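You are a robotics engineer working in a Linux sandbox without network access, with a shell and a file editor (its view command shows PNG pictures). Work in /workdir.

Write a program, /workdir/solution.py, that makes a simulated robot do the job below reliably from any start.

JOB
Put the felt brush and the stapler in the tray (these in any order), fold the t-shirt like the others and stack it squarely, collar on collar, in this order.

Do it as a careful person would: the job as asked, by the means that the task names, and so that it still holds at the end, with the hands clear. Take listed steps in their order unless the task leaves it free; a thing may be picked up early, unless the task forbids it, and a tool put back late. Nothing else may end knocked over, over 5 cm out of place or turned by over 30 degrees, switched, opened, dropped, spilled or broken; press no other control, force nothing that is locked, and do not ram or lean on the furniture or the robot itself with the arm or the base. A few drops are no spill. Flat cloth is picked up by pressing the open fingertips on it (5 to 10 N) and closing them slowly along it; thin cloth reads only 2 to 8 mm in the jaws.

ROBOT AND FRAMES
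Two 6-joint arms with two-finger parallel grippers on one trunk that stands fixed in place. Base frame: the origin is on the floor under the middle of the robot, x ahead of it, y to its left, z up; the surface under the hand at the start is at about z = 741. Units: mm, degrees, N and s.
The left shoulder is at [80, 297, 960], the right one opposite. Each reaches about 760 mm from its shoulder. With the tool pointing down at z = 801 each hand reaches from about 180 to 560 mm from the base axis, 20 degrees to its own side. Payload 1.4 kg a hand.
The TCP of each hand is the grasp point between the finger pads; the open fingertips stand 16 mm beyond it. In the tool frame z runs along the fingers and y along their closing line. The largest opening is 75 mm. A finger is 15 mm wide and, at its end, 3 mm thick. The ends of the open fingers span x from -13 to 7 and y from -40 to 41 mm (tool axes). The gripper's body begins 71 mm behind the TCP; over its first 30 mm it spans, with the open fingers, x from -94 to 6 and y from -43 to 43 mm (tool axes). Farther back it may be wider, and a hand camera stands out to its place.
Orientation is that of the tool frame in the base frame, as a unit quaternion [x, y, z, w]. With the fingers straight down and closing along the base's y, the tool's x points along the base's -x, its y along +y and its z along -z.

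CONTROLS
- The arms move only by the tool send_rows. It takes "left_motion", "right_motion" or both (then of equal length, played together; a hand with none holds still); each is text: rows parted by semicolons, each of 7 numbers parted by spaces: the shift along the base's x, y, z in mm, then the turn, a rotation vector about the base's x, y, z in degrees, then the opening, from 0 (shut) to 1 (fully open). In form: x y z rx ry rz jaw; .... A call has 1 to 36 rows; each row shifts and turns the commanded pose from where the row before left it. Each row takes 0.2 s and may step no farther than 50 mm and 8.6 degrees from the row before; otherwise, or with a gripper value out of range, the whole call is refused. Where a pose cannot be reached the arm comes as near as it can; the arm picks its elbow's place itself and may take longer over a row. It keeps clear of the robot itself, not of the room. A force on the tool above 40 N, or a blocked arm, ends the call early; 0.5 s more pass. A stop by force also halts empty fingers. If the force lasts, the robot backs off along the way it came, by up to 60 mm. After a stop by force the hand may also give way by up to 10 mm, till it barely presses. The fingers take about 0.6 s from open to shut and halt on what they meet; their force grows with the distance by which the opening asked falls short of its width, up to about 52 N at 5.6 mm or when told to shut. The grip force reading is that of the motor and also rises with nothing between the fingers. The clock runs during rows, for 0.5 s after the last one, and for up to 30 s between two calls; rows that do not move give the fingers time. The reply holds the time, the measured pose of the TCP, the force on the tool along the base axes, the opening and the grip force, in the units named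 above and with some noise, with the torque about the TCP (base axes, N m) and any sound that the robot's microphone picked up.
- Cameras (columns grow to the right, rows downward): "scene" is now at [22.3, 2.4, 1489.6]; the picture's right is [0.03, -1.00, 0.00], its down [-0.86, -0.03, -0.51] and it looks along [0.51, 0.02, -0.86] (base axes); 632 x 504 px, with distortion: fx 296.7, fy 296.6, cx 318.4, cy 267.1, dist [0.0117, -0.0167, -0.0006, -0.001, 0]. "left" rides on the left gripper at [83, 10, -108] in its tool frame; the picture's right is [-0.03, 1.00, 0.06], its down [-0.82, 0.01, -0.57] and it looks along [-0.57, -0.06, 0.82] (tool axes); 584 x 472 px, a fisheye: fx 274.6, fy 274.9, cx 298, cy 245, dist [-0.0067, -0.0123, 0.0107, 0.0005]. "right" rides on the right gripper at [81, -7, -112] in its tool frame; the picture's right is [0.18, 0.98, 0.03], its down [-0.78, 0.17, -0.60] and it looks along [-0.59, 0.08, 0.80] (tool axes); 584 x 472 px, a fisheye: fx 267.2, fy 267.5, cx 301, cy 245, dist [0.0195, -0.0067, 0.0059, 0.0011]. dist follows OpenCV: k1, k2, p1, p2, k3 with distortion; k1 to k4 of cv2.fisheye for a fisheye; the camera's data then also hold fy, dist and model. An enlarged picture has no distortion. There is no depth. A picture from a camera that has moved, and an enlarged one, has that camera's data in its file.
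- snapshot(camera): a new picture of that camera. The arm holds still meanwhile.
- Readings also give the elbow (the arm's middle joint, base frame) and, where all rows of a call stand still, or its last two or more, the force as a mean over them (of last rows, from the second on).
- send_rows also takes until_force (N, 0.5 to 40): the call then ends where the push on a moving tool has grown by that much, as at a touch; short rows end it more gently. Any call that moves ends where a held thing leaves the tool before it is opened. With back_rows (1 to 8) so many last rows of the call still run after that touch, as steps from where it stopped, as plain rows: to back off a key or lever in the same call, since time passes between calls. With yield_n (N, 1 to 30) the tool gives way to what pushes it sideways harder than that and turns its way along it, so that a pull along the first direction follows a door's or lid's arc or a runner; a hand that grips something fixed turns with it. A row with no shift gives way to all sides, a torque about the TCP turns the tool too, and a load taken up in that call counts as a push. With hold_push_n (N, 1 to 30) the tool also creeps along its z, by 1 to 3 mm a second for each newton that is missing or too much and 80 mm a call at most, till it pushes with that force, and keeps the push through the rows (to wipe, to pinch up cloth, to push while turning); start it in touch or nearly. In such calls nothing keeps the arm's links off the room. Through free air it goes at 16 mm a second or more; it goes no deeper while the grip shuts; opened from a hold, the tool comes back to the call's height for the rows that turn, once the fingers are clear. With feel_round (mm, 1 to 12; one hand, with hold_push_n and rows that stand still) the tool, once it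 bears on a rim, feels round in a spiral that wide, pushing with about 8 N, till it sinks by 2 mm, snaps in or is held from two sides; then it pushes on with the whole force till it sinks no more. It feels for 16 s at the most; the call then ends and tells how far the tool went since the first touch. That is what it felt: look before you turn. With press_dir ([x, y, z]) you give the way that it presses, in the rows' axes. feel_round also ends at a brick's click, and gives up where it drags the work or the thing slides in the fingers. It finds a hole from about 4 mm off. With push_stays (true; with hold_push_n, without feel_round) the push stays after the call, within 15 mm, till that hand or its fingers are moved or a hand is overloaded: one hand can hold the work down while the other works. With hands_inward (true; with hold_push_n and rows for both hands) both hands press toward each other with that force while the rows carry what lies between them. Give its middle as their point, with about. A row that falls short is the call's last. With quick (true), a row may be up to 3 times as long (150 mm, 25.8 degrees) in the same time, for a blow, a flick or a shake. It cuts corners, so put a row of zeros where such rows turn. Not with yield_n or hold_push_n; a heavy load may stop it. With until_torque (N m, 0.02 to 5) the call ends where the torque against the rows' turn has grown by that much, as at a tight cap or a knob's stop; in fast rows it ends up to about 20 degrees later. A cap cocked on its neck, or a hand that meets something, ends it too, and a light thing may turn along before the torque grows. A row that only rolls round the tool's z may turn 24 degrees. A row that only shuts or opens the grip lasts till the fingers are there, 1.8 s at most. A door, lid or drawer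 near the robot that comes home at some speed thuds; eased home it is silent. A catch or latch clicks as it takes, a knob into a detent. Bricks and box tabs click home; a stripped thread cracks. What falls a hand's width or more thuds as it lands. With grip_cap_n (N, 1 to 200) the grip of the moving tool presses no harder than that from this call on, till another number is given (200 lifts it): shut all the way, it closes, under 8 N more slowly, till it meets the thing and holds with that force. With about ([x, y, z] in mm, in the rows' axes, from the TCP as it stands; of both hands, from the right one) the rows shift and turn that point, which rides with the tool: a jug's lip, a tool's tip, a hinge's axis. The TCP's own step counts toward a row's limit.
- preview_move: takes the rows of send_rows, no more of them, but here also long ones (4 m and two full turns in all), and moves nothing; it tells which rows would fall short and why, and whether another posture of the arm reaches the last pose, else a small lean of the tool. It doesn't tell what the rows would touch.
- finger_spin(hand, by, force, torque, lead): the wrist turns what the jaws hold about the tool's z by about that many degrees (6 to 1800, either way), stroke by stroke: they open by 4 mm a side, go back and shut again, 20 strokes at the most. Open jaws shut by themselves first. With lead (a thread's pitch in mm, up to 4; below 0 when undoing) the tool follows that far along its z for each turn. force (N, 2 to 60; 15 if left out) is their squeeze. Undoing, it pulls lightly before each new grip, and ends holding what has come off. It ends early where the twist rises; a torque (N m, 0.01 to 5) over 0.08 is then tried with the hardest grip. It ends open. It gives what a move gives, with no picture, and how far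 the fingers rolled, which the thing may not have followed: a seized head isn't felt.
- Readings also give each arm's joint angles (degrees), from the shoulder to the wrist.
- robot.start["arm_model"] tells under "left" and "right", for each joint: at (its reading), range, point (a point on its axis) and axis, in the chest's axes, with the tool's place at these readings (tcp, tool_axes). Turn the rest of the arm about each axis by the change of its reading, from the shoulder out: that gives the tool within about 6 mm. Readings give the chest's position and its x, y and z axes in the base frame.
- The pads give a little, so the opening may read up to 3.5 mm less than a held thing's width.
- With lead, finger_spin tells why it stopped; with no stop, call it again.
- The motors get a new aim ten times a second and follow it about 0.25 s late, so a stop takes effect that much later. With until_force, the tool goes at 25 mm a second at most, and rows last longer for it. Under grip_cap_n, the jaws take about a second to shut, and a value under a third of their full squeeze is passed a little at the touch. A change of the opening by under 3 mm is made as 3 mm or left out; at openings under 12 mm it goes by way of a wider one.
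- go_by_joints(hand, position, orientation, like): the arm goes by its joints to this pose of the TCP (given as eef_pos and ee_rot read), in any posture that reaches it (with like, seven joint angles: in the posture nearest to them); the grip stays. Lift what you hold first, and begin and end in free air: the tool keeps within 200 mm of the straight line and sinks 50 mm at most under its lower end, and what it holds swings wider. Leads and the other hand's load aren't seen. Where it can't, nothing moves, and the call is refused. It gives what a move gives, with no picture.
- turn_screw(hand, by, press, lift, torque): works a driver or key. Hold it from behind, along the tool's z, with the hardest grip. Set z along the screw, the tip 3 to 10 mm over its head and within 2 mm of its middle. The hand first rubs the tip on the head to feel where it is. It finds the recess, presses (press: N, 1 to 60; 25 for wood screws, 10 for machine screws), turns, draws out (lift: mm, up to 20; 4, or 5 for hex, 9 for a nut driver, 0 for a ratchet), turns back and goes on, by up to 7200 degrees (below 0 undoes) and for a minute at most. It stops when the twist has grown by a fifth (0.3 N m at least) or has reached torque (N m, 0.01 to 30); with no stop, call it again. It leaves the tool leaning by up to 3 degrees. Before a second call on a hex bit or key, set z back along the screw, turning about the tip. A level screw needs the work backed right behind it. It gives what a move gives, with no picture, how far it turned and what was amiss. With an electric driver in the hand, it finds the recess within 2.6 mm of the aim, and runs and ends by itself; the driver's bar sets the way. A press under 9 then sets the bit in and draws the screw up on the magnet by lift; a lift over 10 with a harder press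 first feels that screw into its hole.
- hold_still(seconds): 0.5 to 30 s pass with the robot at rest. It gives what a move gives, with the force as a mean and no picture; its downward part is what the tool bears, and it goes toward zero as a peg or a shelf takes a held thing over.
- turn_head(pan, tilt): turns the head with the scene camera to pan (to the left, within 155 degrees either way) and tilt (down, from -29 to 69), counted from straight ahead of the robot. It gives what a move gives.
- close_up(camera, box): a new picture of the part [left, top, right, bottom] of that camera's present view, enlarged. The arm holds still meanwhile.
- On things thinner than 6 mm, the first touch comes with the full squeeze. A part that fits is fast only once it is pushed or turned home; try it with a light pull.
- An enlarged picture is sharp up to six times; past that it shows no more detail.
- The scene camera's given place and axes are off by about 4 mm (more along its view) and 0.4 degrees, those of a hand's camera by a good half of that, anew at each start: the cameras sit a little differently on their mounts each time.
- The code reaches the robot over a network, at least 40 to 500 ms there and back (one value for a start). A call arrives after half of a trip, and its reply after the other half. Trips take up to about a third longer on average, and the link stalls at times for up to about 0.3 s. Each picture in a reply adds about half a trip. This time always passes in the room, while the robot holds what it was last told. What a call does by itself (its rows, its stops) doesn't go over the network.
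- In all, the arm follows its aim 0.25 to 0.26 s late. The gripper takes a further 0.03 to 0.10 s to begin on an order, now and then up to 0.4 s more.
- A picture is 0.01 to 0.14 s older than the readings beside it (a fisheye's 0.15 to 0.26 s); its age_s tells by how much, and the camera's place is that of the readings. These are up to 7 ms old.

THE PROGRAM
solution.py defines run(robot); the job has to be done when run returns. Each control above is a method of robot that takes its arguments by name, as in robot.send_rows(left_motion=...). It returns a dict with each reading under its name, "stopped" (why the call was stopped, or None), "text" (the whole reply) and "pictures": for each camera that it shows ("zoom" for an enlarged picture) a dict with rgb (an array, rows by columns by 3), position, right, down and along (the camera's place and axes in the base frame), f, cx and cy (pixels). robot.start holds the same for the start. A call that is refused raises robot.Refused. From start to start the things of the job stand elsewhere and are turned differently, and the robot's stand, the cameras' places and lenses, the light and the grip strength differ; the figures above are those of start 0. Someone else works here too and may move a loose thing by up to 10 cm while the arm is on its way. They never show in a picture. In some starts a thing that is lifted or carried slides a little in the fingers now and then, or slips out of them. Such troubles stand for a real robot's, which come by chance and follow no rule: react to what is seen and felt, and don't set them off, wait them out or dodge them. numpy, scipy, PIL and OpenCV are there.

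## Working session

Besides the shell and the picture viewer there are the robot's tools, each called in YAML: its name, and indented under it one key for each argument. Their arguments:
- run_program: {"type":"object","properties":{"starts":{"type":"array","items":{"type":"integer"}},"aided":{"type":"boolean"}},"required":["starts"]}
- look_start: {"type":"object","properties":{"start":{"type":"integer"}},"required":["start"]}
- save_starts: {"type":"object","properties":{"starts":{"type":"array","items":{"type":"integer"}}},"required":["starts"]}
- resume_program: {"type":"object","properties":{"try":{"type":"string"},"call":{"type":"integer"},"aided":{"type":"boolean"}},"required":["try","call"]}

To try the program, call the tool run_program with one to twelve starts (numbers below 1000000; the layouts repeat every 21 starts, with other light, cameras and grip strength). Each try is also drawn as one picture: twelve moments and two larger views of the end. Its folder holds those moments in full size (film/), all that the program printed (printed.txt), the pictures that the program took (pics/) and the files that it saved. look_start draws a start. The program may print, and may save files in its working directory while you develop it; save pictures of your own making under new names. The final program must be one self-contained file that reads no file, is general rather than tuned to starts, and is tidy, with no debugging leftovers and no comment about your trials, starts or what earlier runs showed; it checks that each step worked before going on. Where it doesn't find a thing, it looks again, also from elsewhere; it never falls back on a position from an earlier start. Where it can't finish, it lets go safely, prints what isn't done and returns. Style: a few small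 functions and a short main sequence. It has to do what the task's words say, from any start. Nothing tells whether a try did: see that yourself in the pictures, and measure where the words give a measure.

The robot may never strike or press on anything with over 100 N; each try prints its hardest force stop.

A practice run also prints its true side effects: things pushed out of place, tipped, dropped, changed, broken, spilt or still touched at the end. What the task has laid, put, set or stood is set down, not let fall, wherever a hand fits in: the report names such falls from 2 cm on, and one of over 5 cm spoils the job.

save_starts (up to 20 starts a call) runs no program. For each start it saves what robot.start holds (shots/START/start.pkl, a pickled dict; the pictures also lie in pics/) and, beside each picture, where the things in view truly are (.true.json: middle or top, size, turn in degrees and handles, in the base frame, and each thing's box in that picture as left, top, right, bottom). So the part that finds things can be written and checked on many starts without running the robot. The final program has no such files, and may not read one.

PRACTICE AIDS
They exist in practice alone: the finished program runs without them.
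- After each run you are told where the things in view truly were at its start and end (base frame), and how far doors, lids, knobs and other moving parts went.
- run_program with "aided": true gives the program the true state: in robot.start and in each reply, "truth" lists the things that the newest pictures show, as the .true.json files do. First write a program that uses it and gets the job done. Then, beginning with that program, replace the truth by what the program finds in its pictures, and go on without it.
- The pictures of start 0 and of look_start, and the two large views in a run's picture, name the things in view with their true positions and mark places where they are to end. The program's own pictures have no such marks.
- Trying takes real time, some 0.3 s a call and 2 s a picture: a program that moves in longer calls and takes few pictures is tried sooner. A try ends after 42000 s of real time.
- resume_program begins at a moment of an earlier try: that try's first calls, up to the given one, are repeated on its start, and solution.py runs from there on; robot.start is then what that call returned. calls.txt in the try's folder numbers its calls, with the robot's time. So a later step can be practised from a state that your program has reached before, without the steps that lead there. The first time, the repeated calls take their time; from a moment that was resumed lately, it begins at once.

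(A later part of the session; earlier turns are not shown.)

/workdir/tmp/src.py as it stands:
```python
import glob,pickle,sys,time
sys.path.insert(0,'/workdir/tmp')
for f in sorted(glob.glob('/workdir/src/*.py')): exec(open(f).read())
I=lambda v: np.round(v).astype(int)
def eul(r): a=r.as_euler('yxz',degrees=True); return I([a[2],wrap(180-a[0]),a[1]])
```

run_program:
  starts: [191,198,299,300,329,346,355,235,218,243,227,217]
  aided: true

```text
start 191: the program ran to its end; ended at 266 s after 141 calls; force stops 0; side effects: shop pile was pushed out of place; picture: runs/032_start191/film.png
truly, at the start (base frame, mm): felt brush middle [531.0, -294.0, 765.0], turned 9.0 degrees; tray top [347.0, -273.0, 753.0], turned 87.0 degrees; stapler middle [674.0, 476.0, 764.0], turned 3.0 degrees; t-shirt middle [471.0, 135.0, 751.0], its own corners (two of the hem, then the upper outer ends) [[213.0, 314.0, 750.0], [214.0, -48.0, 750.0], [516.0, -34.0, 767.0], [600.0, 406.0, 750.0]], the middle of its top edge [694.0, 130.0, 750.0], 99% lying open; folded t-shirt middle [333.0, 468.0, 779.0], turned -82.0 degrees; folded t-shirt middle [344.0, 479.0, 759.0], turned -84.0 degrees; tray middle [347.0, -273.0, 763.0], turned -93.0 degrees
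truly, at the end (base frame, mm): felt brush middle [356.0, -299.0, 771.0], turned -2.0 degrees; tray top [347.0, -273.0, 753.0], turned 87.0 degrees; stapler middle [348.0, -244.0, 769.0], turned -2.0 degrees; t-shirt middle [390.0, 290.0, 803.0], its own corners (two of the hem, then the upper outer ends) [[400.0, 387.0, 791.0], [466.0, 402.0, 786.0], [374.0, 296.0, 791.0], [398.0, 313.0, 797.0]], the middle of its top edge [421.0, 407.0, 796.0], 29% lying open; tray middle [347.0, -273.0, 763.0], turned -93.0 degrees; stapler arm middle [349.0, -244.0, 795.0], turned to -0.0 degrees (shut 0.0, open 9.0); folded t-shirt middle [391.0, 291.0, 779.0], turned -10.0 degrees; folded t-shirt middle [397.0, 300.0, 759.0], turned -13.0 degrees
truly, parts that move: stapler arm turns from 0 (shut) to 9 (open) degrees: -0 at the start, -0 to -0 on the way, -0 at the end

start 198: the program ran to its end; ended at 294 s after 144 calls; force stops 0; side effects: shop pile was pushed out of place; picture: runs/032_start198/film.png
truly, at the start (base frame, mm): felt brush middle [551.0, -324.0, 749.0], turned 50.0 degrees; tray top [355.0, -290.0, 738.0], turned 86.0 degrees; stapler middle [675.0, 454.0, 749.0], turned 138.0 degrees; t-shirt middle [469.0, 120.0, 736.0], its own corners (two of the hem, then the upper outer ends) [[210.0, 284.0, 735.0], [220.0, -76.0, 736.0], [500.0, 38.0, 752.0], [592.0, 387.0, 734.0]], the middle of its top edge [696.0, 117.0, 735.0], 95% lying open; folded t-shirt middle [398.0, 513.0, 764.0], turned -70.0 degrees; folded t-shirt middle [406.0, 526.0, 744.0], turned -73.0 degrees; tray middle [355.0, -290.0, 748.0], turned -94.0 degrees
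truly, at the end (base frame, mm): felt brush middle [363.0, -320.0, 755.0], turned -3.0 degrees; tray top [355.0, -291.0, 738.0], turned 86.0 degrees; stapler middle [356.0, -260.0, 755.0], turned 178.0 degrees; t-shirt middle [427.0, 263.0, 789.0], its own corners (two of the hem, then the upper outer ends) [[418.0, 375.0, 776.0], [463.0, 350.0, 776.0], [397.0, 265.0, 776.0], [428.0, 333.0, 778.0]], the middle of its top edge [453.0, 380.0, 778.0], 29% lying open; tray middle [355.0, -291.0, 748.0], turned -94.0 degrees; stapler arm middle [354.0, -260.0, 780.0], turned to -0.0 degrees (shut 0.0, open 9.0); folded t-shirt middle [430.0, 270.0, 764.0], turned -7.0 degrees; folded t-shirt middle [436.0, 280.0, 744.0], turned -10.0 degrees
truly, parts that move: stapler arm turns from 0 (shut) to 9 (open) degrees: -0 at the start, -0 to -0 on the way, -0 at the end

start 299: the program ran to its end; ended at 270 s after 124 calls; force stops 0; side effects: shop pile was pushed out of place; picture: runs/032_start299/film.png
truly, at the start (base frame, mm): felt brush middle [533.0, -296.0, 756.0], turned -78.0 degrees; tray top [371.0, -302.0, 745.0], turned 96.0 degrees; stapler middle [663.0, 438.0, 756.0], turned -123.0 degrees; t-shirt middle [480.0, 82.0, 742.0], its own corners (two of the hem, then the upper outer ends) [[220.0, 258.0, 741.0], [225.0, -106.0, 741.0], [553.0, -114.0, 757.0], [606.0, 353.0, 741.0]], the middle of its top edge [704.0, 79.0, 741.0], 100% lying open; folded t-shirt middle [369.0, 466.0, 770.0], turned -79.0 degrees; folded t-shirt middle [380.0, 479.0, 750.0], turned -82.0 degrees; tray middle [371.0, -302.0, 754.0], turned -84.0 degrees
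truly, at the end (base frame, mm): felt brush middle [390.0, -318.0, 761.0], turned 9.0 degrees; tray top [372.0, -302.0, 745.0], turned 96.0 degrees; stapler middle [369.0, -276.0, 762.0], turned -172.0 degrees; t-shirt middle [467.0, -56.0, 746.0], its own corners (two of the hem, then the upper outer ends) [[379.0, 129.0, 741.0], [674.0, -33.0, 743.0], [655.0, -161.0, 740.0], [276.0, 55.0, 740.0]], the middle of its top edge [518.0, 53.0, 747.0], 53% lying open; stapler arm middle [368.0, -276.0, 788.0], turned to -0.0 degrees (shut 0.0, open 9.0); tray middle [372.0, -302.0, 754.0], turned -84.0 degrees; folded t-shirt middle [416.0, 278.0, 770.0], turned -12.0 degrees; folded t-shirt middle [420.0, 287.0, 750.0], turned -15.0 degrees
truly, parts that move: stapler arm turns from 0 (shut) to 9 (open) degrees: -0 at the start, -0 to -0 on the way, -0 at the end

start 300: the program ran to its end; ended at 284 s after 141 calls; force stops 0; side effects: shop pile was pushed out of place; picture: runs/032_start300/film.png
truly, at the start (base frame, mm): felt brush middle [582.0, -325.0, 762.0], turned -147.0 degrees; tray top [299.0, -313.0, 748.0], turned 87.0 degrees; stapler middle [679.0, 411.0, 759.0], turned 176.0 degrees; t-shirt middle [435.0, 77.0, 747.0], its own corners (two of the hem, then the upper outer ends) [[178.0, 264.0, 745.0], [179.0, -100.0, 746.0], [567.0, -188.0, 745.0], [539.0, 217.0, 765.0]], the middle of its top edge [660.0, 87.0, 745.0], 97% lying open; folded t-shirt middle [405.0, 501.0, 775.0], turned -93.0 degrees; folded t-shirt middle [414.0, 501.0, 754.0], turned -96.0 degrees; tray middle [299.0, -313.0, 757.0], turned -93.0 degrees
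truly, at the end (base frame, mm): felt brush middle [303.0, -339.0, 766.0], turned -176.0 degrees; tray top [299.0, -313.0, 748.0], turned 87.0 degrees; stapler middle [308.0, -285.0, 764.0], turned -177.0 degrees; t-shirt middle [429.0, 245.0, 799.0], its own corners (two of the hem, then the upper outer ends) [[423.0, 374.0, 787.0], [487.0, 337.0, 787.0], [386.0, 238.0, 786.0], [453.0, 302.0, 798.0]], the middle of its top edge [461.0, 362.0, 798.0], 27% lying open; tray middle [299.0, -313.0, 757.0], turned -93.0 degrees; stapler arm middle [306.0, -285.0, 788.0], turned to -0.0 degrees (shut 0.0, open 9.0); folded t-shirt middle [426.0, 256.0, 775.0], turned -8.0 degrees; folded t-shirt middle [433.0, 264.0, 754.0], turned -11.0 degrees
truly, parts that move: stapler arm turns from 0 (shut) to 9 (open) degrees: -0 at the start, -0 to -0 on the way, -0 at the end

start 329: the program ran to its end; ended at 271 s after 151 calls; force stops 0; side effects: shop pile was pushed out of place; picture: runs/032_start329/film.png
truly, at the start (base frame, mm): felt brush middle [513.0, -377.0, 754.0], turned -51.0 degrees; tray top [288.0, -357.0, 742.0], turned 76.0 degrees; stapler middle [782.0, 330.0, 754.0], turned -162.0 degrees; t-shirt middle [487.0, 31.0, 739.0], its own corners (two of the hem, then the upper outer ends) [[249.0, 241.0, 739.0], [208.0, -121.0, 740.0], [582.0, -256.0, 740.0], [644.0, 290.0, 740.0]], the middle of its top edge [709.0, 6.0, 739.0], 100% lying open; tray middle [288.0, -357.0, 751.0], turned -104.0 degrees
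truly, at the end (base frame, mm): felt brush middle [290.0, -387.0, 759.0], turned -13.0 degrees; tray top [288.0, -357.0, 742.0], turned 76.0 degrees; stapler middle [300.0, -329.0, 759.0], turned 166.0 degrees; t-shirt middle [437.0, 228.0, 791.0], its own corners (two of the hem, then the upper outer ends) [[450.0, 343.0, 780.0], [474.0, 304.0, 780.0], [393.0, 235.0, 779.0], [482.0, 268.0, 788.0]], the middle of its top edge [470.0, 350.0, 780.0], 27% lying open; stapler arm middle [298.0, -329.0, 785.0], turned to -0.0 degrees (shut 0.0, open 9.0); tray middle [288.0, -357.0, 751.0], turned -104.0 degrees
truly, parts that move: stapler arm turns from 0 (shut) to 9 (open) degrees: -0 at the start, -0 to -0 on the way, -0 at the end

start 346: the program ran to its end; ended at 261 s after 143 calls; force stops 0; side effects: shop pile was pushed out of place; picture: runs/032_start346/film.png
truly, at the start (base frame, mm): felt brush middle [543.0, -346.0, 757.0], turned 172.0 degrees; tray top [339.0, -413.0, 745.0], turned 88.0 degrees; stapler middle [739.0, 298.0, 756.0], turned -154.0 degrees; t-shirt middle [489.0, -9.0, 742.0], its own corners (two of the hem, then the upper outer ends) [[236.0, 182.0, 741.0], [223.0, -182.0, 743.0], [606.0, -288.0, 742.0], [625.0, 261.0, 742.0]], the middle of its top edge [713.0, -17.0, 741.0], 100% lying open; tray middle [339.0, -413.0, 755.0], turned -92.0 degrees; folded t-shirt middle [414.0, 384.0, 771.0], turned -87.0 degrees; folded t-shirt middle [427.0, 391.0, 750.0], turned -90.0 degrees
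truly, at the end (base frame, mm): felt brush middle [347.0, -445.0, 762.0], turned -178.0 degrees; tray top [339.0, -413.0, 745.0], turned 88.0 degrees; stapler middle [347.0, -390.0, 761.0], turned 179.0 degrees; t-shirt middle [420.0, 239.0, 793.0], its own corners (two of the hem, then the upper outer ends) [[389.0, 377.0, 783.0], [445.0, 294.0, 782.0], [388.0, 234.0, 782.0], [441.0, 285.0, 796.0]], the middle of its top edge [471.0, 364.0, 783.0], 31% lying open; stapler arm middle [346.0, -390.0, 787.0], turned to -0.0 degrees (shut 0.0, open 9.0); tray middle [339.0, -413.0, 755.0], turned -92.0 degrees; folded t-shirt middle [424.0, 259.0, 771.0], turned -12.0 degrees; folded t-shirt middle [429.0, 268.0, 750.0], turned -14.0 degrees
truly, parts that move: stapler arm turns from 0 (shut) to 9 (open) degrees: -0 at the start, -0 to -0 on the way, -0 at the end

start 355: the program ran to its end; ended at 396 s after 194 calls; force stops 0; side effects: shop pile was pushed out of place; picture: runs/032_start355/film.png
truly, at the start (base frame, mm): felt brush middle [597.0, -273.0, 757.0], turned 92.0 degrees; tray top [294.0, -349.0, 745.0], turned 103.0 degrees; stapler middle [512.0, 428.0, 756.0], turned -79.0 degrees; t-shirt middle [436.0, 59.0, 744.0], its own corners (two of the hem, then the upper outer ends) [[367.0, 157.0, 759.0], [172.0, -119.0, 745.0], [560.0, -211.0, 742.0], [554.0, 338.0, 743.0]], the middle of its top edge [654.0, 64.0, 742.0], 95% lying open; folded t-shirt middle [321.0, 465.0, 771.0], turned -90.0 degrees; folded t-shirt middle [330.0, 467.0, 750.0], turned -93.0 degrees; stapler arm middle [512.0, 427.0, 781.0], turned to -0.0 degrees (shut 0.0, open 9.0); tray middle [294.0, -349.0, 754.0], turned -77.0 degrees
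truly, at the end (base frame, mm): felt brush middle [318.0, -380.0, 762.0], turned -166.0 degrees; tray top [294.0, -349.0, 745.0], turned 103.0 degrees; stapler middle [294.0, -326.0, 761.0], turned -164.0 degrees; t-shirt middle [405.0, 235.0, 793.0], its own corners (two of the hem, then the upper outer ends) [[412.0, 336.0, 783.0], [440.0, 305.0, 783.0], [368.0, 214.0, 782.0], [452.0, 273.0, 792.0]], the middle of its top edge [448.0, 364.0, 782.0], 30% lying open; stapler arm middle [292.0, -326.0, 786.0], turned to -0.0 degrees (shut 0.0, open 9.0); tray middle [294.0, -349.0, 754.0], turned -77.0 degrees; folded t-shirt middle [411.0, 250.0, 771.0], turned -12.0 degrees; folded t-shirt middle [416.0, 258.0, 750.0], turned -14.0 degrees
truly, parts that move: stapler arm turns from 0 (shut) to 9 (open) degrees: -0 at the start, -0 to -0 on the way, -0 at the end

start 235: the program ran to its end; ended at 351 s after 162 calls; force stops 1, the hardest at 40 N; side effects: shop pile was pushed out of place; picture: runs/032_start235/film.png
truly, at the start (base frame, mm): felt brush middle [629.0, -444.0, 754.0], turned -163.0 degrees; tray top [278.0, -442.0, 742.0], turned 97.0 degrees; stapler middle [701.0, 285.0, 753.0], turned -154.0 degrees; t-shirt middle [455.0, -59.0, 741.0], its own corners (two of the hem, then the upper outer ends) [[226.0, 151.0, 739.0], [185.0, -212.0, 740.0], [564.0, -340.0, 742.0], [625.0, 191.0, 741.0]], the middle of its top edge [538.0, -72.0, 743.0], 88% lying open; tray middle [278.0, -442.0, 751.0], turned -83.0 degrees; folded t-shirt middle [416.0, 357.0, 768.0], turned -82.0 degrees; folded t-shirt middle [428.0, 369.0, 747.0], turned -84.0 degrees
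truly, at the end (base frame, mm): felt brush middle [303.0, -460.0, 758.0], turned -174.0 degrees; tray top [278.0, -442.0, 742.0], turned 97.0 degrees; stapler middle [293.0, -411.0, 758.0], turned -173.0 degrees; t-shirt middle [427.0, 225.0, 793.0], its own corners (two of the hem, then the upper outer ends) [[411.0, 345.0, 780.0], [450.0, 307.0, 780.0], [405.0, 214.0, 779.0], [462.0, 263.0, 791.0]], the middle of its top edge [458.0, 346.0, 780.0], 27% lying open; stapler arm middle [292.0, -411.0, 783.0], turned to -0.0 degrees (shut 0.0, open 9.0); tray middle [278.0, -442.0, 751.0], turned -83.0 degrees; folded t-shirt middle [424.0, 241.0, 768.0], turned -8.0 degrees; folded t-shirt middle [424.0, 250.0, 747.0], turned -11.0 degrees
truly, parts that move: stapler arm turns from 0 (shut) to 9 (open) degrees: -0 at the start, -0 to -0 on the way, -0 at the end

start 218: the program ran to its end; ended at 353 s after 172 calls; force stops 1, the hardest at 40 N; side effects: shop pile was pushed out of place; picture: runs/032_start218/film.png
truly, at the start (base frame, mm): felt brush middle [531.0, -222.0, 750.0], turned 85.0 degrees; tray top [312.0, -240.0, 737.0], turned 85.0 degrees; stapler middle [680.0, 580.0, 748.0], turned -128.0 degrees; t-shirt middle [465.0, 131.0, 735.0], its own corners (two of the hem, then the upper outer ends) [[222.0, 334.0, 734.0], [193.0, -29.0, 735.0], [574.0, -146.0, 734.0], [568.0, 283.0, 761.0]], the middle of its top edge [686.0, 119.0, 734.0], 100% lying open; folded t-shirt middle [355.0, 572.0, 763.0], turned -95.0 degrees; folded t-shirt middle [364.0, 572.0, 742.0], turned -98.0 degrees; tray middle [312.0, -240.0, 746.0], turned -95.0 degrees
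truly, at the end (base frame, mm): felt brush middle [323.0, -267.0, 755.0], turned -177.0 degrees; tray top [312.0, -240.0, 737.0], turned 85.0 degrees; stapler middle [319.0, -216.0, 753.0], turned 178.0 degrees; t-shirt middle [405.0, 283.0, 786.0], its own corners (two of the hem, then the upper outer ends) [[404.0, 372.0, 775.0], [474.0, 375.0, 775.0], [380.0, 307.0, 776.0], [435.0, 308.0, 789.0]], the middle of its top edge [409.0, 413.0, 769.0], 31% lying open; tray middle [312.0, -240.0, 746.0], turned -95.0 degrees; stapler arm middle [317.0, -216.0, 779.0], turned to -0.0 degrees (shut 0.0, open 9.0); folded t-shirt middle [399.0, 287.0, 763.0], turned -7.0 degrees; folded t-shirt middle [407.0, 295.0, 742.0], turned -9.0 degrees
truly, parts that move: stapler arm turns from 0 (shut) to 9 (open) degrees: -0 at the start, -0 to -0 on the way, -0 at the end

start 243: the program ran to its end; ended at 319 s after 149 calls; force stops 0; side effects: shop pile was pushed out of place; picture: runs/032_start243/film.png
truly, at the start (base frame, mm): felt brush middle [549.0, -239.0, 761.0], turned 39.0 degrees; tray top [307.0, -300.0, 750.0], turned 107.0 degrees; stapler middle [668.0, 548.0, 761.0], turned -70.0 degrees; t-shirt middle [443.0, 119.0, 747.0], its own corners (two of the hem, then the upper outer ends) [[175.0, 290.0, 746.0], [273.0, 50.0, 761.0], [578.0, -152.0, 747.0], [558.0, 396.0, 747.0]], the middle of its top edge [665.0, 126.0, 746.0], 100% lying open; tray middle [307.0, -300.0, 760.0], turned -73.0 degrees; folded t-shirt middle [370.0, 547.0, 776.0], turned -93.0 degrees; folded t-shirt middle [379.0, 545.0, 755.0], turned -96.0 degrees
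truly, at the end (base frame, mm): felt brush middle [343.0, -309.0, 766.0], turned 18.0 degrees; tray top [307.0, -300.0, 750.0], turned 107.0 degrees; stapler middle [296.0, -272.0, 766.0], turned -161.0 degrees; t-shirt middle [406.0, 264.0, 800.0], its own corners (two of the hem, then the upper outer ends) [[423.0, 321.0, 795.0], [479.0, 360.0, 794.0], [380.0, 316.0, 787.0], [437.0, 291.0, 804.0]], the middle of its top edge [422.0, 392.0, 776.0], 29% lying open; stapler arm middle [294.0, -272.0, 792.0], turned to -0.0 degrees (shut 0.0, open 9.0); tray middle [307.0, -300.0, 760.0], turned -73.0 degrees; folded t-shirt middle [407.0, 263.0, 776.0], turned -8.0 degrees; folded t-shirt middle [413.0, 272.0, 755.0], turned -10.0 degrees
truly, parts that move: stapler arm turns from 0 (shut) to 9 (open) degrees: -0 at the start, -0 to -0 on the way, -0 at the end

start 227: the program ran to its end; ended at 334 s after 163 calls; force stops 0; side effects: shop pile was pushed out of place; picture: runs/032_start227/film.png
truly, at the start (base frame, mm): felt brush middle [496.0, -263.0, 751.0], turned -75.0 degrees; tray top [321.0, -313.0, 740.0], turned 102.0 degrees; stapler middle [639.0, 417.0, 750.0], turned 172.0 degrees; t-shirt middle [427.0, 102.0, 738.0], its own corners (two of the hem, then the upper outer ends) [[294.0, 167.0, 750.0], [178.0, -96.0, 737.0], [571.0, -161.0, 738.0], [531.0, 386.0, 737.0]], the middle of its top edge [648.0, 120.0, 736.0], 100% lying open; folded t-shirt middle [257.0, 479.0, 766.0], turned -92.0 degrees; folded t-shirt middle [267.0, 477.0, 745.0], turned -94.0 degrees; tray middle [321.0, -313.0, 749.0], turned -78.0 degrees; stapler arm middle [638.0, 417.0, 775.0], turned to -0.0 degrees (shut 0.0, open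 9.0)
truly, at the end (base frame, mm): felt brush middle [329.0, -336.0, 756.0], turned -161.0 degrees; tray top [321.0, -313.0, 740.0], turned 102.0 degrees; stapler middle [318.0, -290.0, 755.0], turned -164.0 degrees; t-shirt middle [403.0, 240.0, 789.0], its own corners (two of the hem, then the upper outer ends) [[412.0, 336.0, 778.0], [458.0, 307.0, 778.0], [364.0, 262.0, 777.0], [438.0, 282.0, 783.0]], the middle of its top edge [443.0, 366.0, 778.0], 29% lying open; stapler arm middle [316.0, -291.0, 780.0], turned to -0.0 degrees (shut 0.0, open 9.0); tray middle [321.0, -313.0, 749.0], turned -78.0 degrees; folded t-shirt middle [412.0, 254.0, 766.0], turned -14.0 degrees; folded t-shirt middle [412.0, 261.0, 745.0], turned -17.0 degrees
truly, parts that move: stapler arm turns from 0 (shut) to 9 (open) degrees: -0 at the start, -0 to -0 on the way, -0 at the end

start 217: the program ran to its end; ended at 290 s after 154 calls; force stops 0; side effects: shop pile was pushed out of place; picture: runs/032_start217/film.png
truly, at the start (base frame, mm): felt brush middle [557.0, -233.0, 762.0], turned -146.0 degrees; tray top [318.0, -298.0, 751.0], turned 96.0 degrees; stapler middle [529.0, 526.0, 763.0], turned -107.0 degrees; t-shirt middle [445.0, 108.0, 750.0], its own corners (two of the hem, then the upper outer ends) [[176.0, 267.0, 748.0], [202.0, -98.0, 748.0], [622.0, -94.0, 747.0], [558.0, 382.0, 748.0]], the middle of its top edge [652.0, 122.0, 771.0], 96% lying open; folded t-shirt middle [327.0, 517.0, 777.0], turned -78.0 degrees; folded t-shirt middle [338.0, 530.0, 756.0], turned -80.0 degrees; tray middle [318.0, -298.0, 761.0], turned -84.0 degrees; stapler arm middle [529.0, 525.0, 790.0], turned to -0.0 degrees (shut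 0.0, open 9.0)
truly, at the end (base frame, mm): felt brush middle [330.0, -335.0, 767.0], turned -173.0 degrees; tray top [318.0, -298.0, 751.0], turned 96.0 degrees; stapler middle [321.0, -271.0, 768.0], turned -170.0 degrees; t-shirt middle [399.0, 252.0, 799.0], its own corners (two of the hem, then the upper outer ends) [[412.0, 349.0, 789.0], [426.0, 346.0, 789.0], [367.0, 246.0, 788.0], [443.0, 306.0, 797.0]], the middle of its top edge [419.0, 382.0, 792.0], 28% lying open; stapler arm middle [319.0, -272.0, 795.0], turned to -0.0 degrees (shut 0.0, open 9.0); tray middle [318.0, -298.0, 761.0], turned -84.0 degrees; folded t-shirt middle [399.0, 261.0, 777.0], turned -6.0 degrees; folded t-shirt middle [404.0, 270.0, 756.0], turned -9.0 degrees
truly, parts that move: stapler arm turns from 0 (shut) to 9 (open) degrees: -0 at the start, -0 to -0 on the way, -0 at the end
```

```bash
cd /workdir; python3 tmp/pk.py 032 1; cp tmp/a.png tmp/b.png; for s in 191 198 299 300 329 346 355 235 218 243 227 217; do echo -n "$s: "; awk '/> fold_onto/{f=1} f&&/> pinch/{g=1} /< pinch/{g=0} g' runs/032_start$s/log.txt | grep -o '| r n1 .* w[0-9.]*' | grep -o 'w[0-9.]*$' | tr '\n' ' '; echo; done; python3 tmp/shots.py 032 pinched,low,hang,first 191 198 300 329 346 355
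```

```text
t191 neck [119  -9] mid [-1  1] top 40 corners [-110  100] [-109  -95] [ 126 -101] [104 108]
t198 neck [112  -9] mid [-7  2] top 48 corners [-113   96] [-103  -98] [ 103 -102] [ 93 122]
t217 neck [122  -7] mid [-9 -1] top 40 corners [-117   87] [-122  -98] [108 -85] [106 106]
t218 neck [126   5] mid [-3 -6] top 36 corners [114 106] [-117   93] [-108 -126] [ 123 -106]
t227 neck [116  -3] mid [-16   5] top 47 corners [-124   97] [-119  -97] [  98 -104] [ 97 116]
t235 neck [109 -19] mid [-15  -5] top 54 corners [-110   98] [-111 -106] [  90 -111] [108  92]
t243 neck [130   3] mid [1 1] top 45 corners [-122   94] [-101  -86] [ 131 -105] [118 102]
t299 no fold
t300 neck [110 -20] mid [-10  -5] top 47 corners [-107   95] [-119  -99] [  92 -111] [106  94]
  (folded t-shirt from 141, close-up 151)
t329 neck [114 -13] mid [-11   2] top 52 corners [-101  109] [-123  -86] [  96 -105] [108 101]
t346 neck [112 -24] mid [-20   0] top 49 corners [-104  107] [-146 -111] [116 -83] [106 106]
t355 neck [119 -12] mid [-16   3] top 43 corners [-111  106] [-140 -102] [106 -97] [114 105]
191: w60.2 w5.0 
198: w59.9 w4.8 
299: w60.0 w1.2 w65.5 w0.0 w71.8 w0.0 w0.0 
300: w60.4 w3.4 
329: w60.3 w4.3 
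346: w60.5 w4.7 
355: w60.2 w4.2 
235: w60.1 w4.7 
218: w60.7 w4.4 
243: w60.0 w3.7 
227: w60.0 w4.5 
217: w59.5 w2.2 w65.8 w2.8 
```

View /workdir/tmp/b.png

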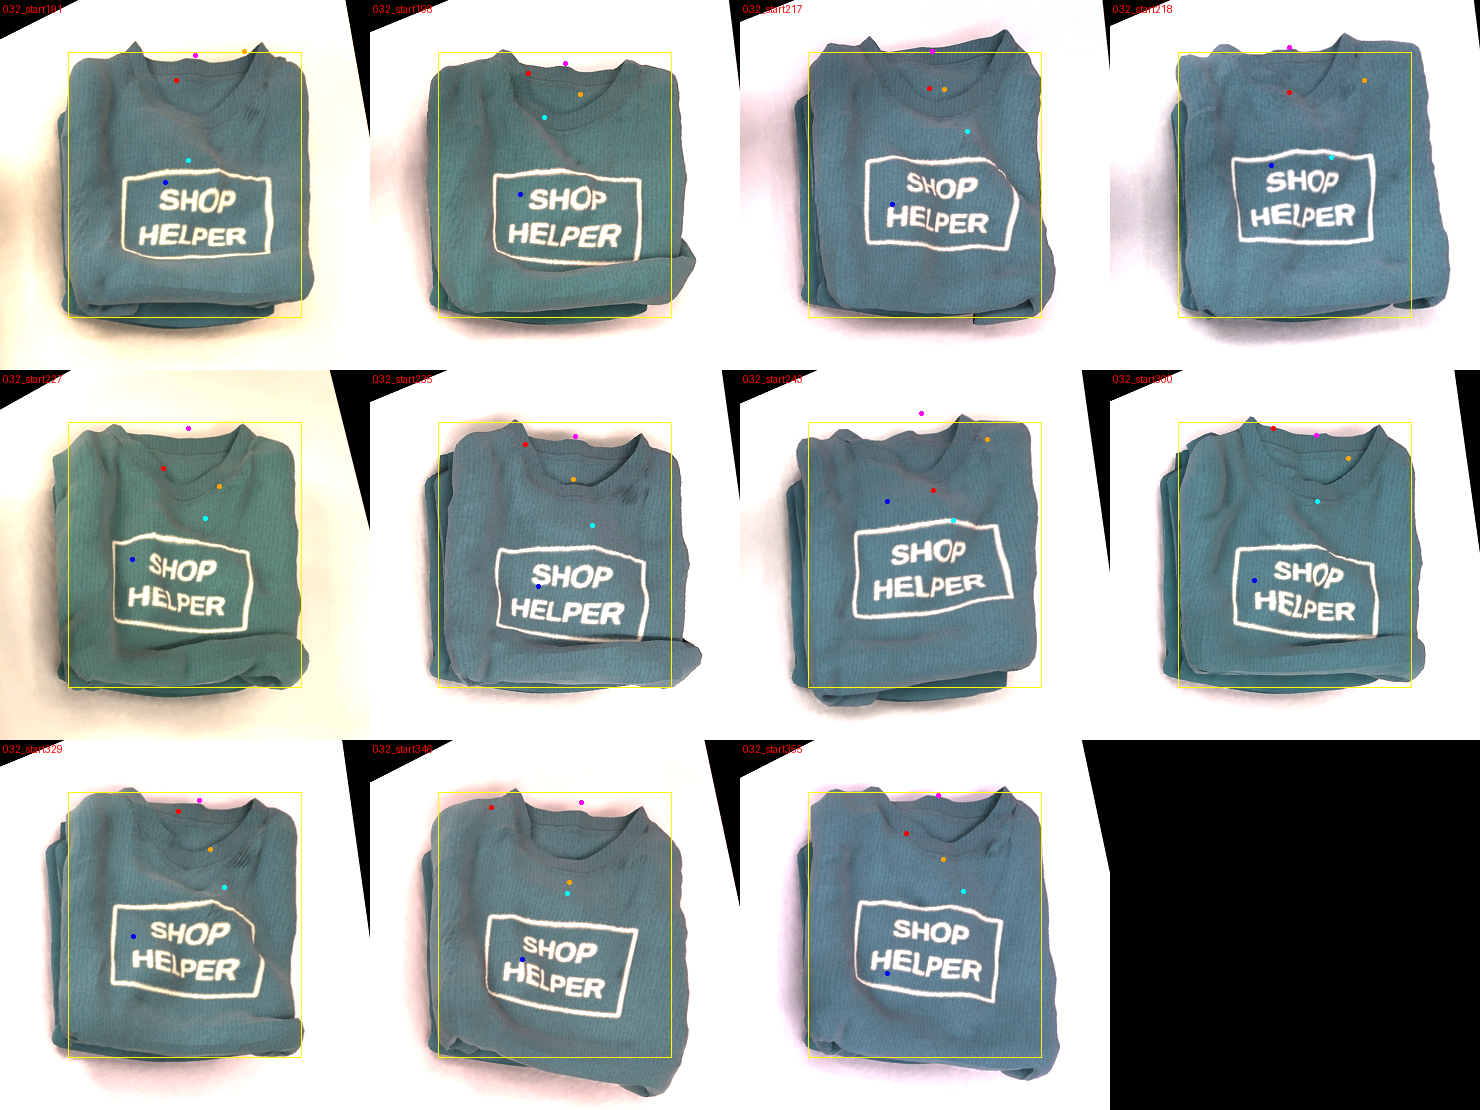

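View /workdir/tmp/a.png

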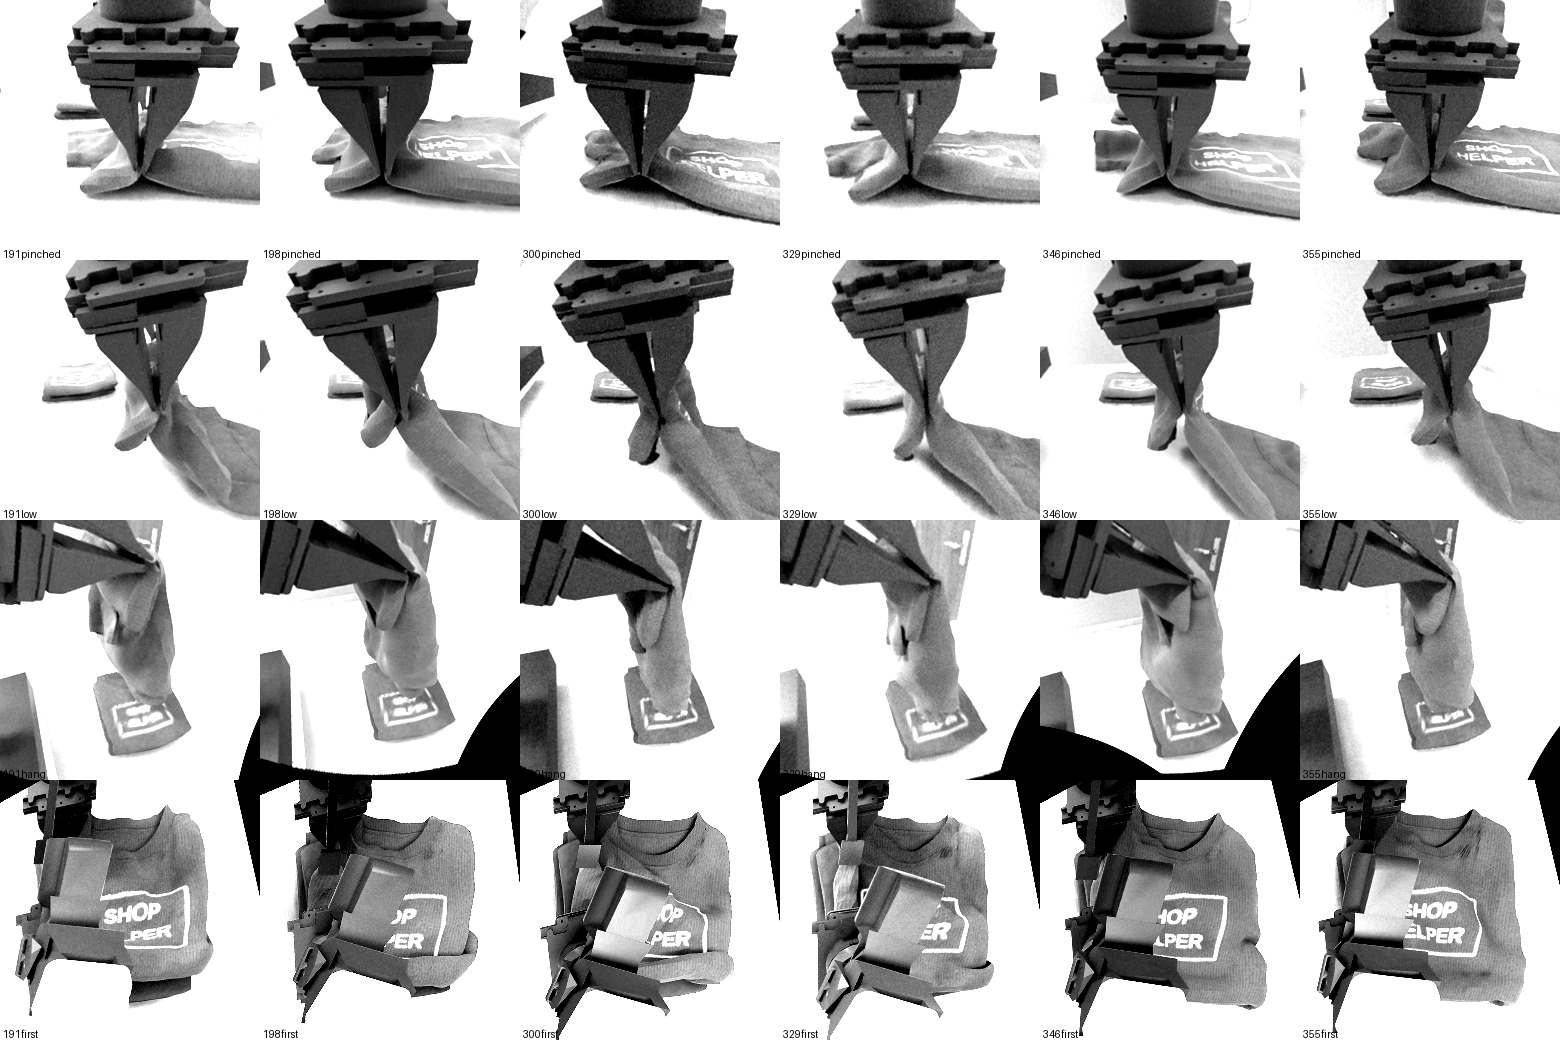

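```bash
cd /workdir; python3 tmp/shots.py 032 hang,turn,back,laid 198 300 346 355
```

```text
(no output)
```

View /workdir/tmp/a.png

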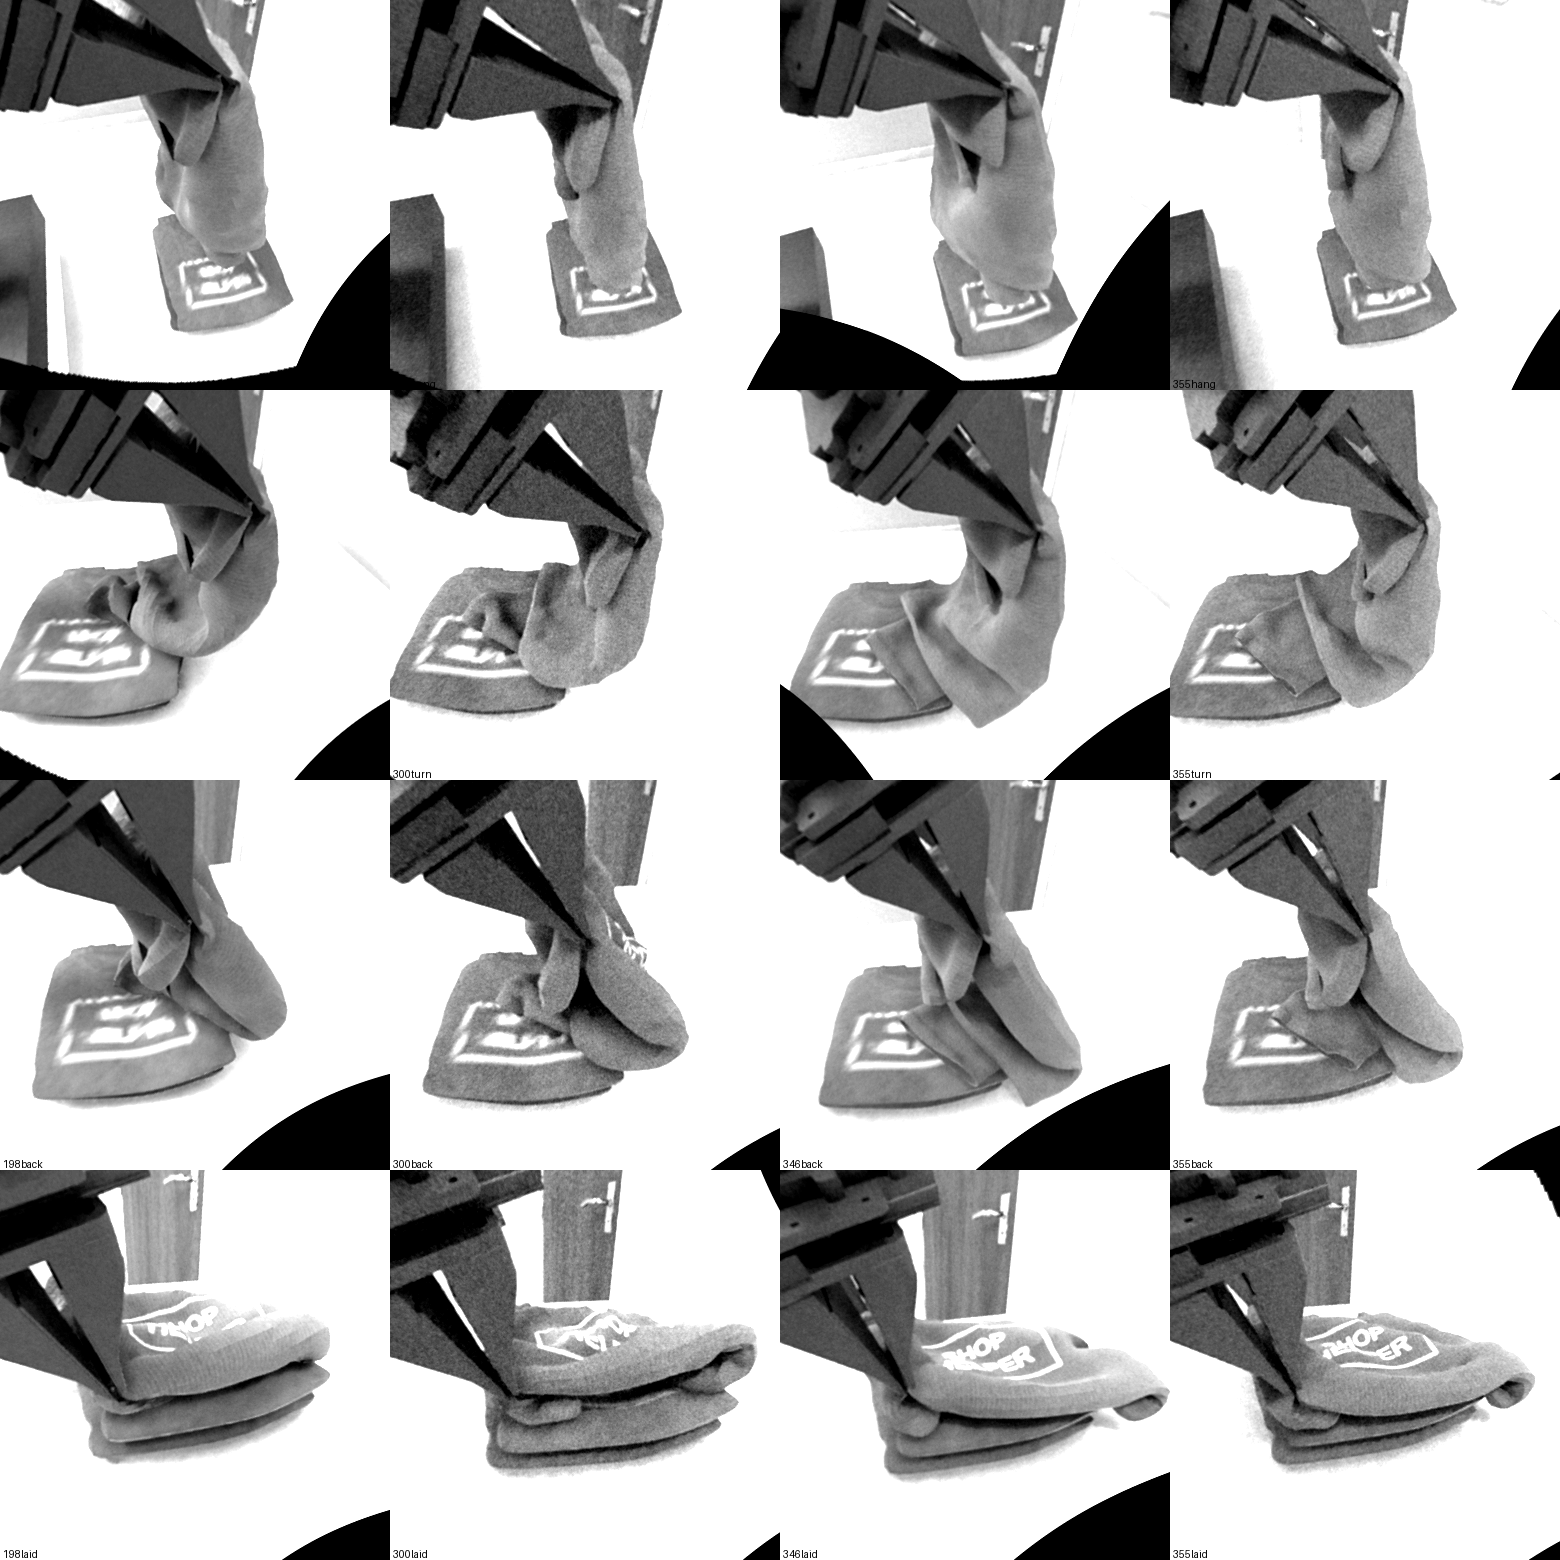

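```bash
cd /workdir && python3 tmp/shots.py 032 hang,turn,first,hang2,turn2,second 191 218 243 217 227 235 329
```

```text
(no output)
```

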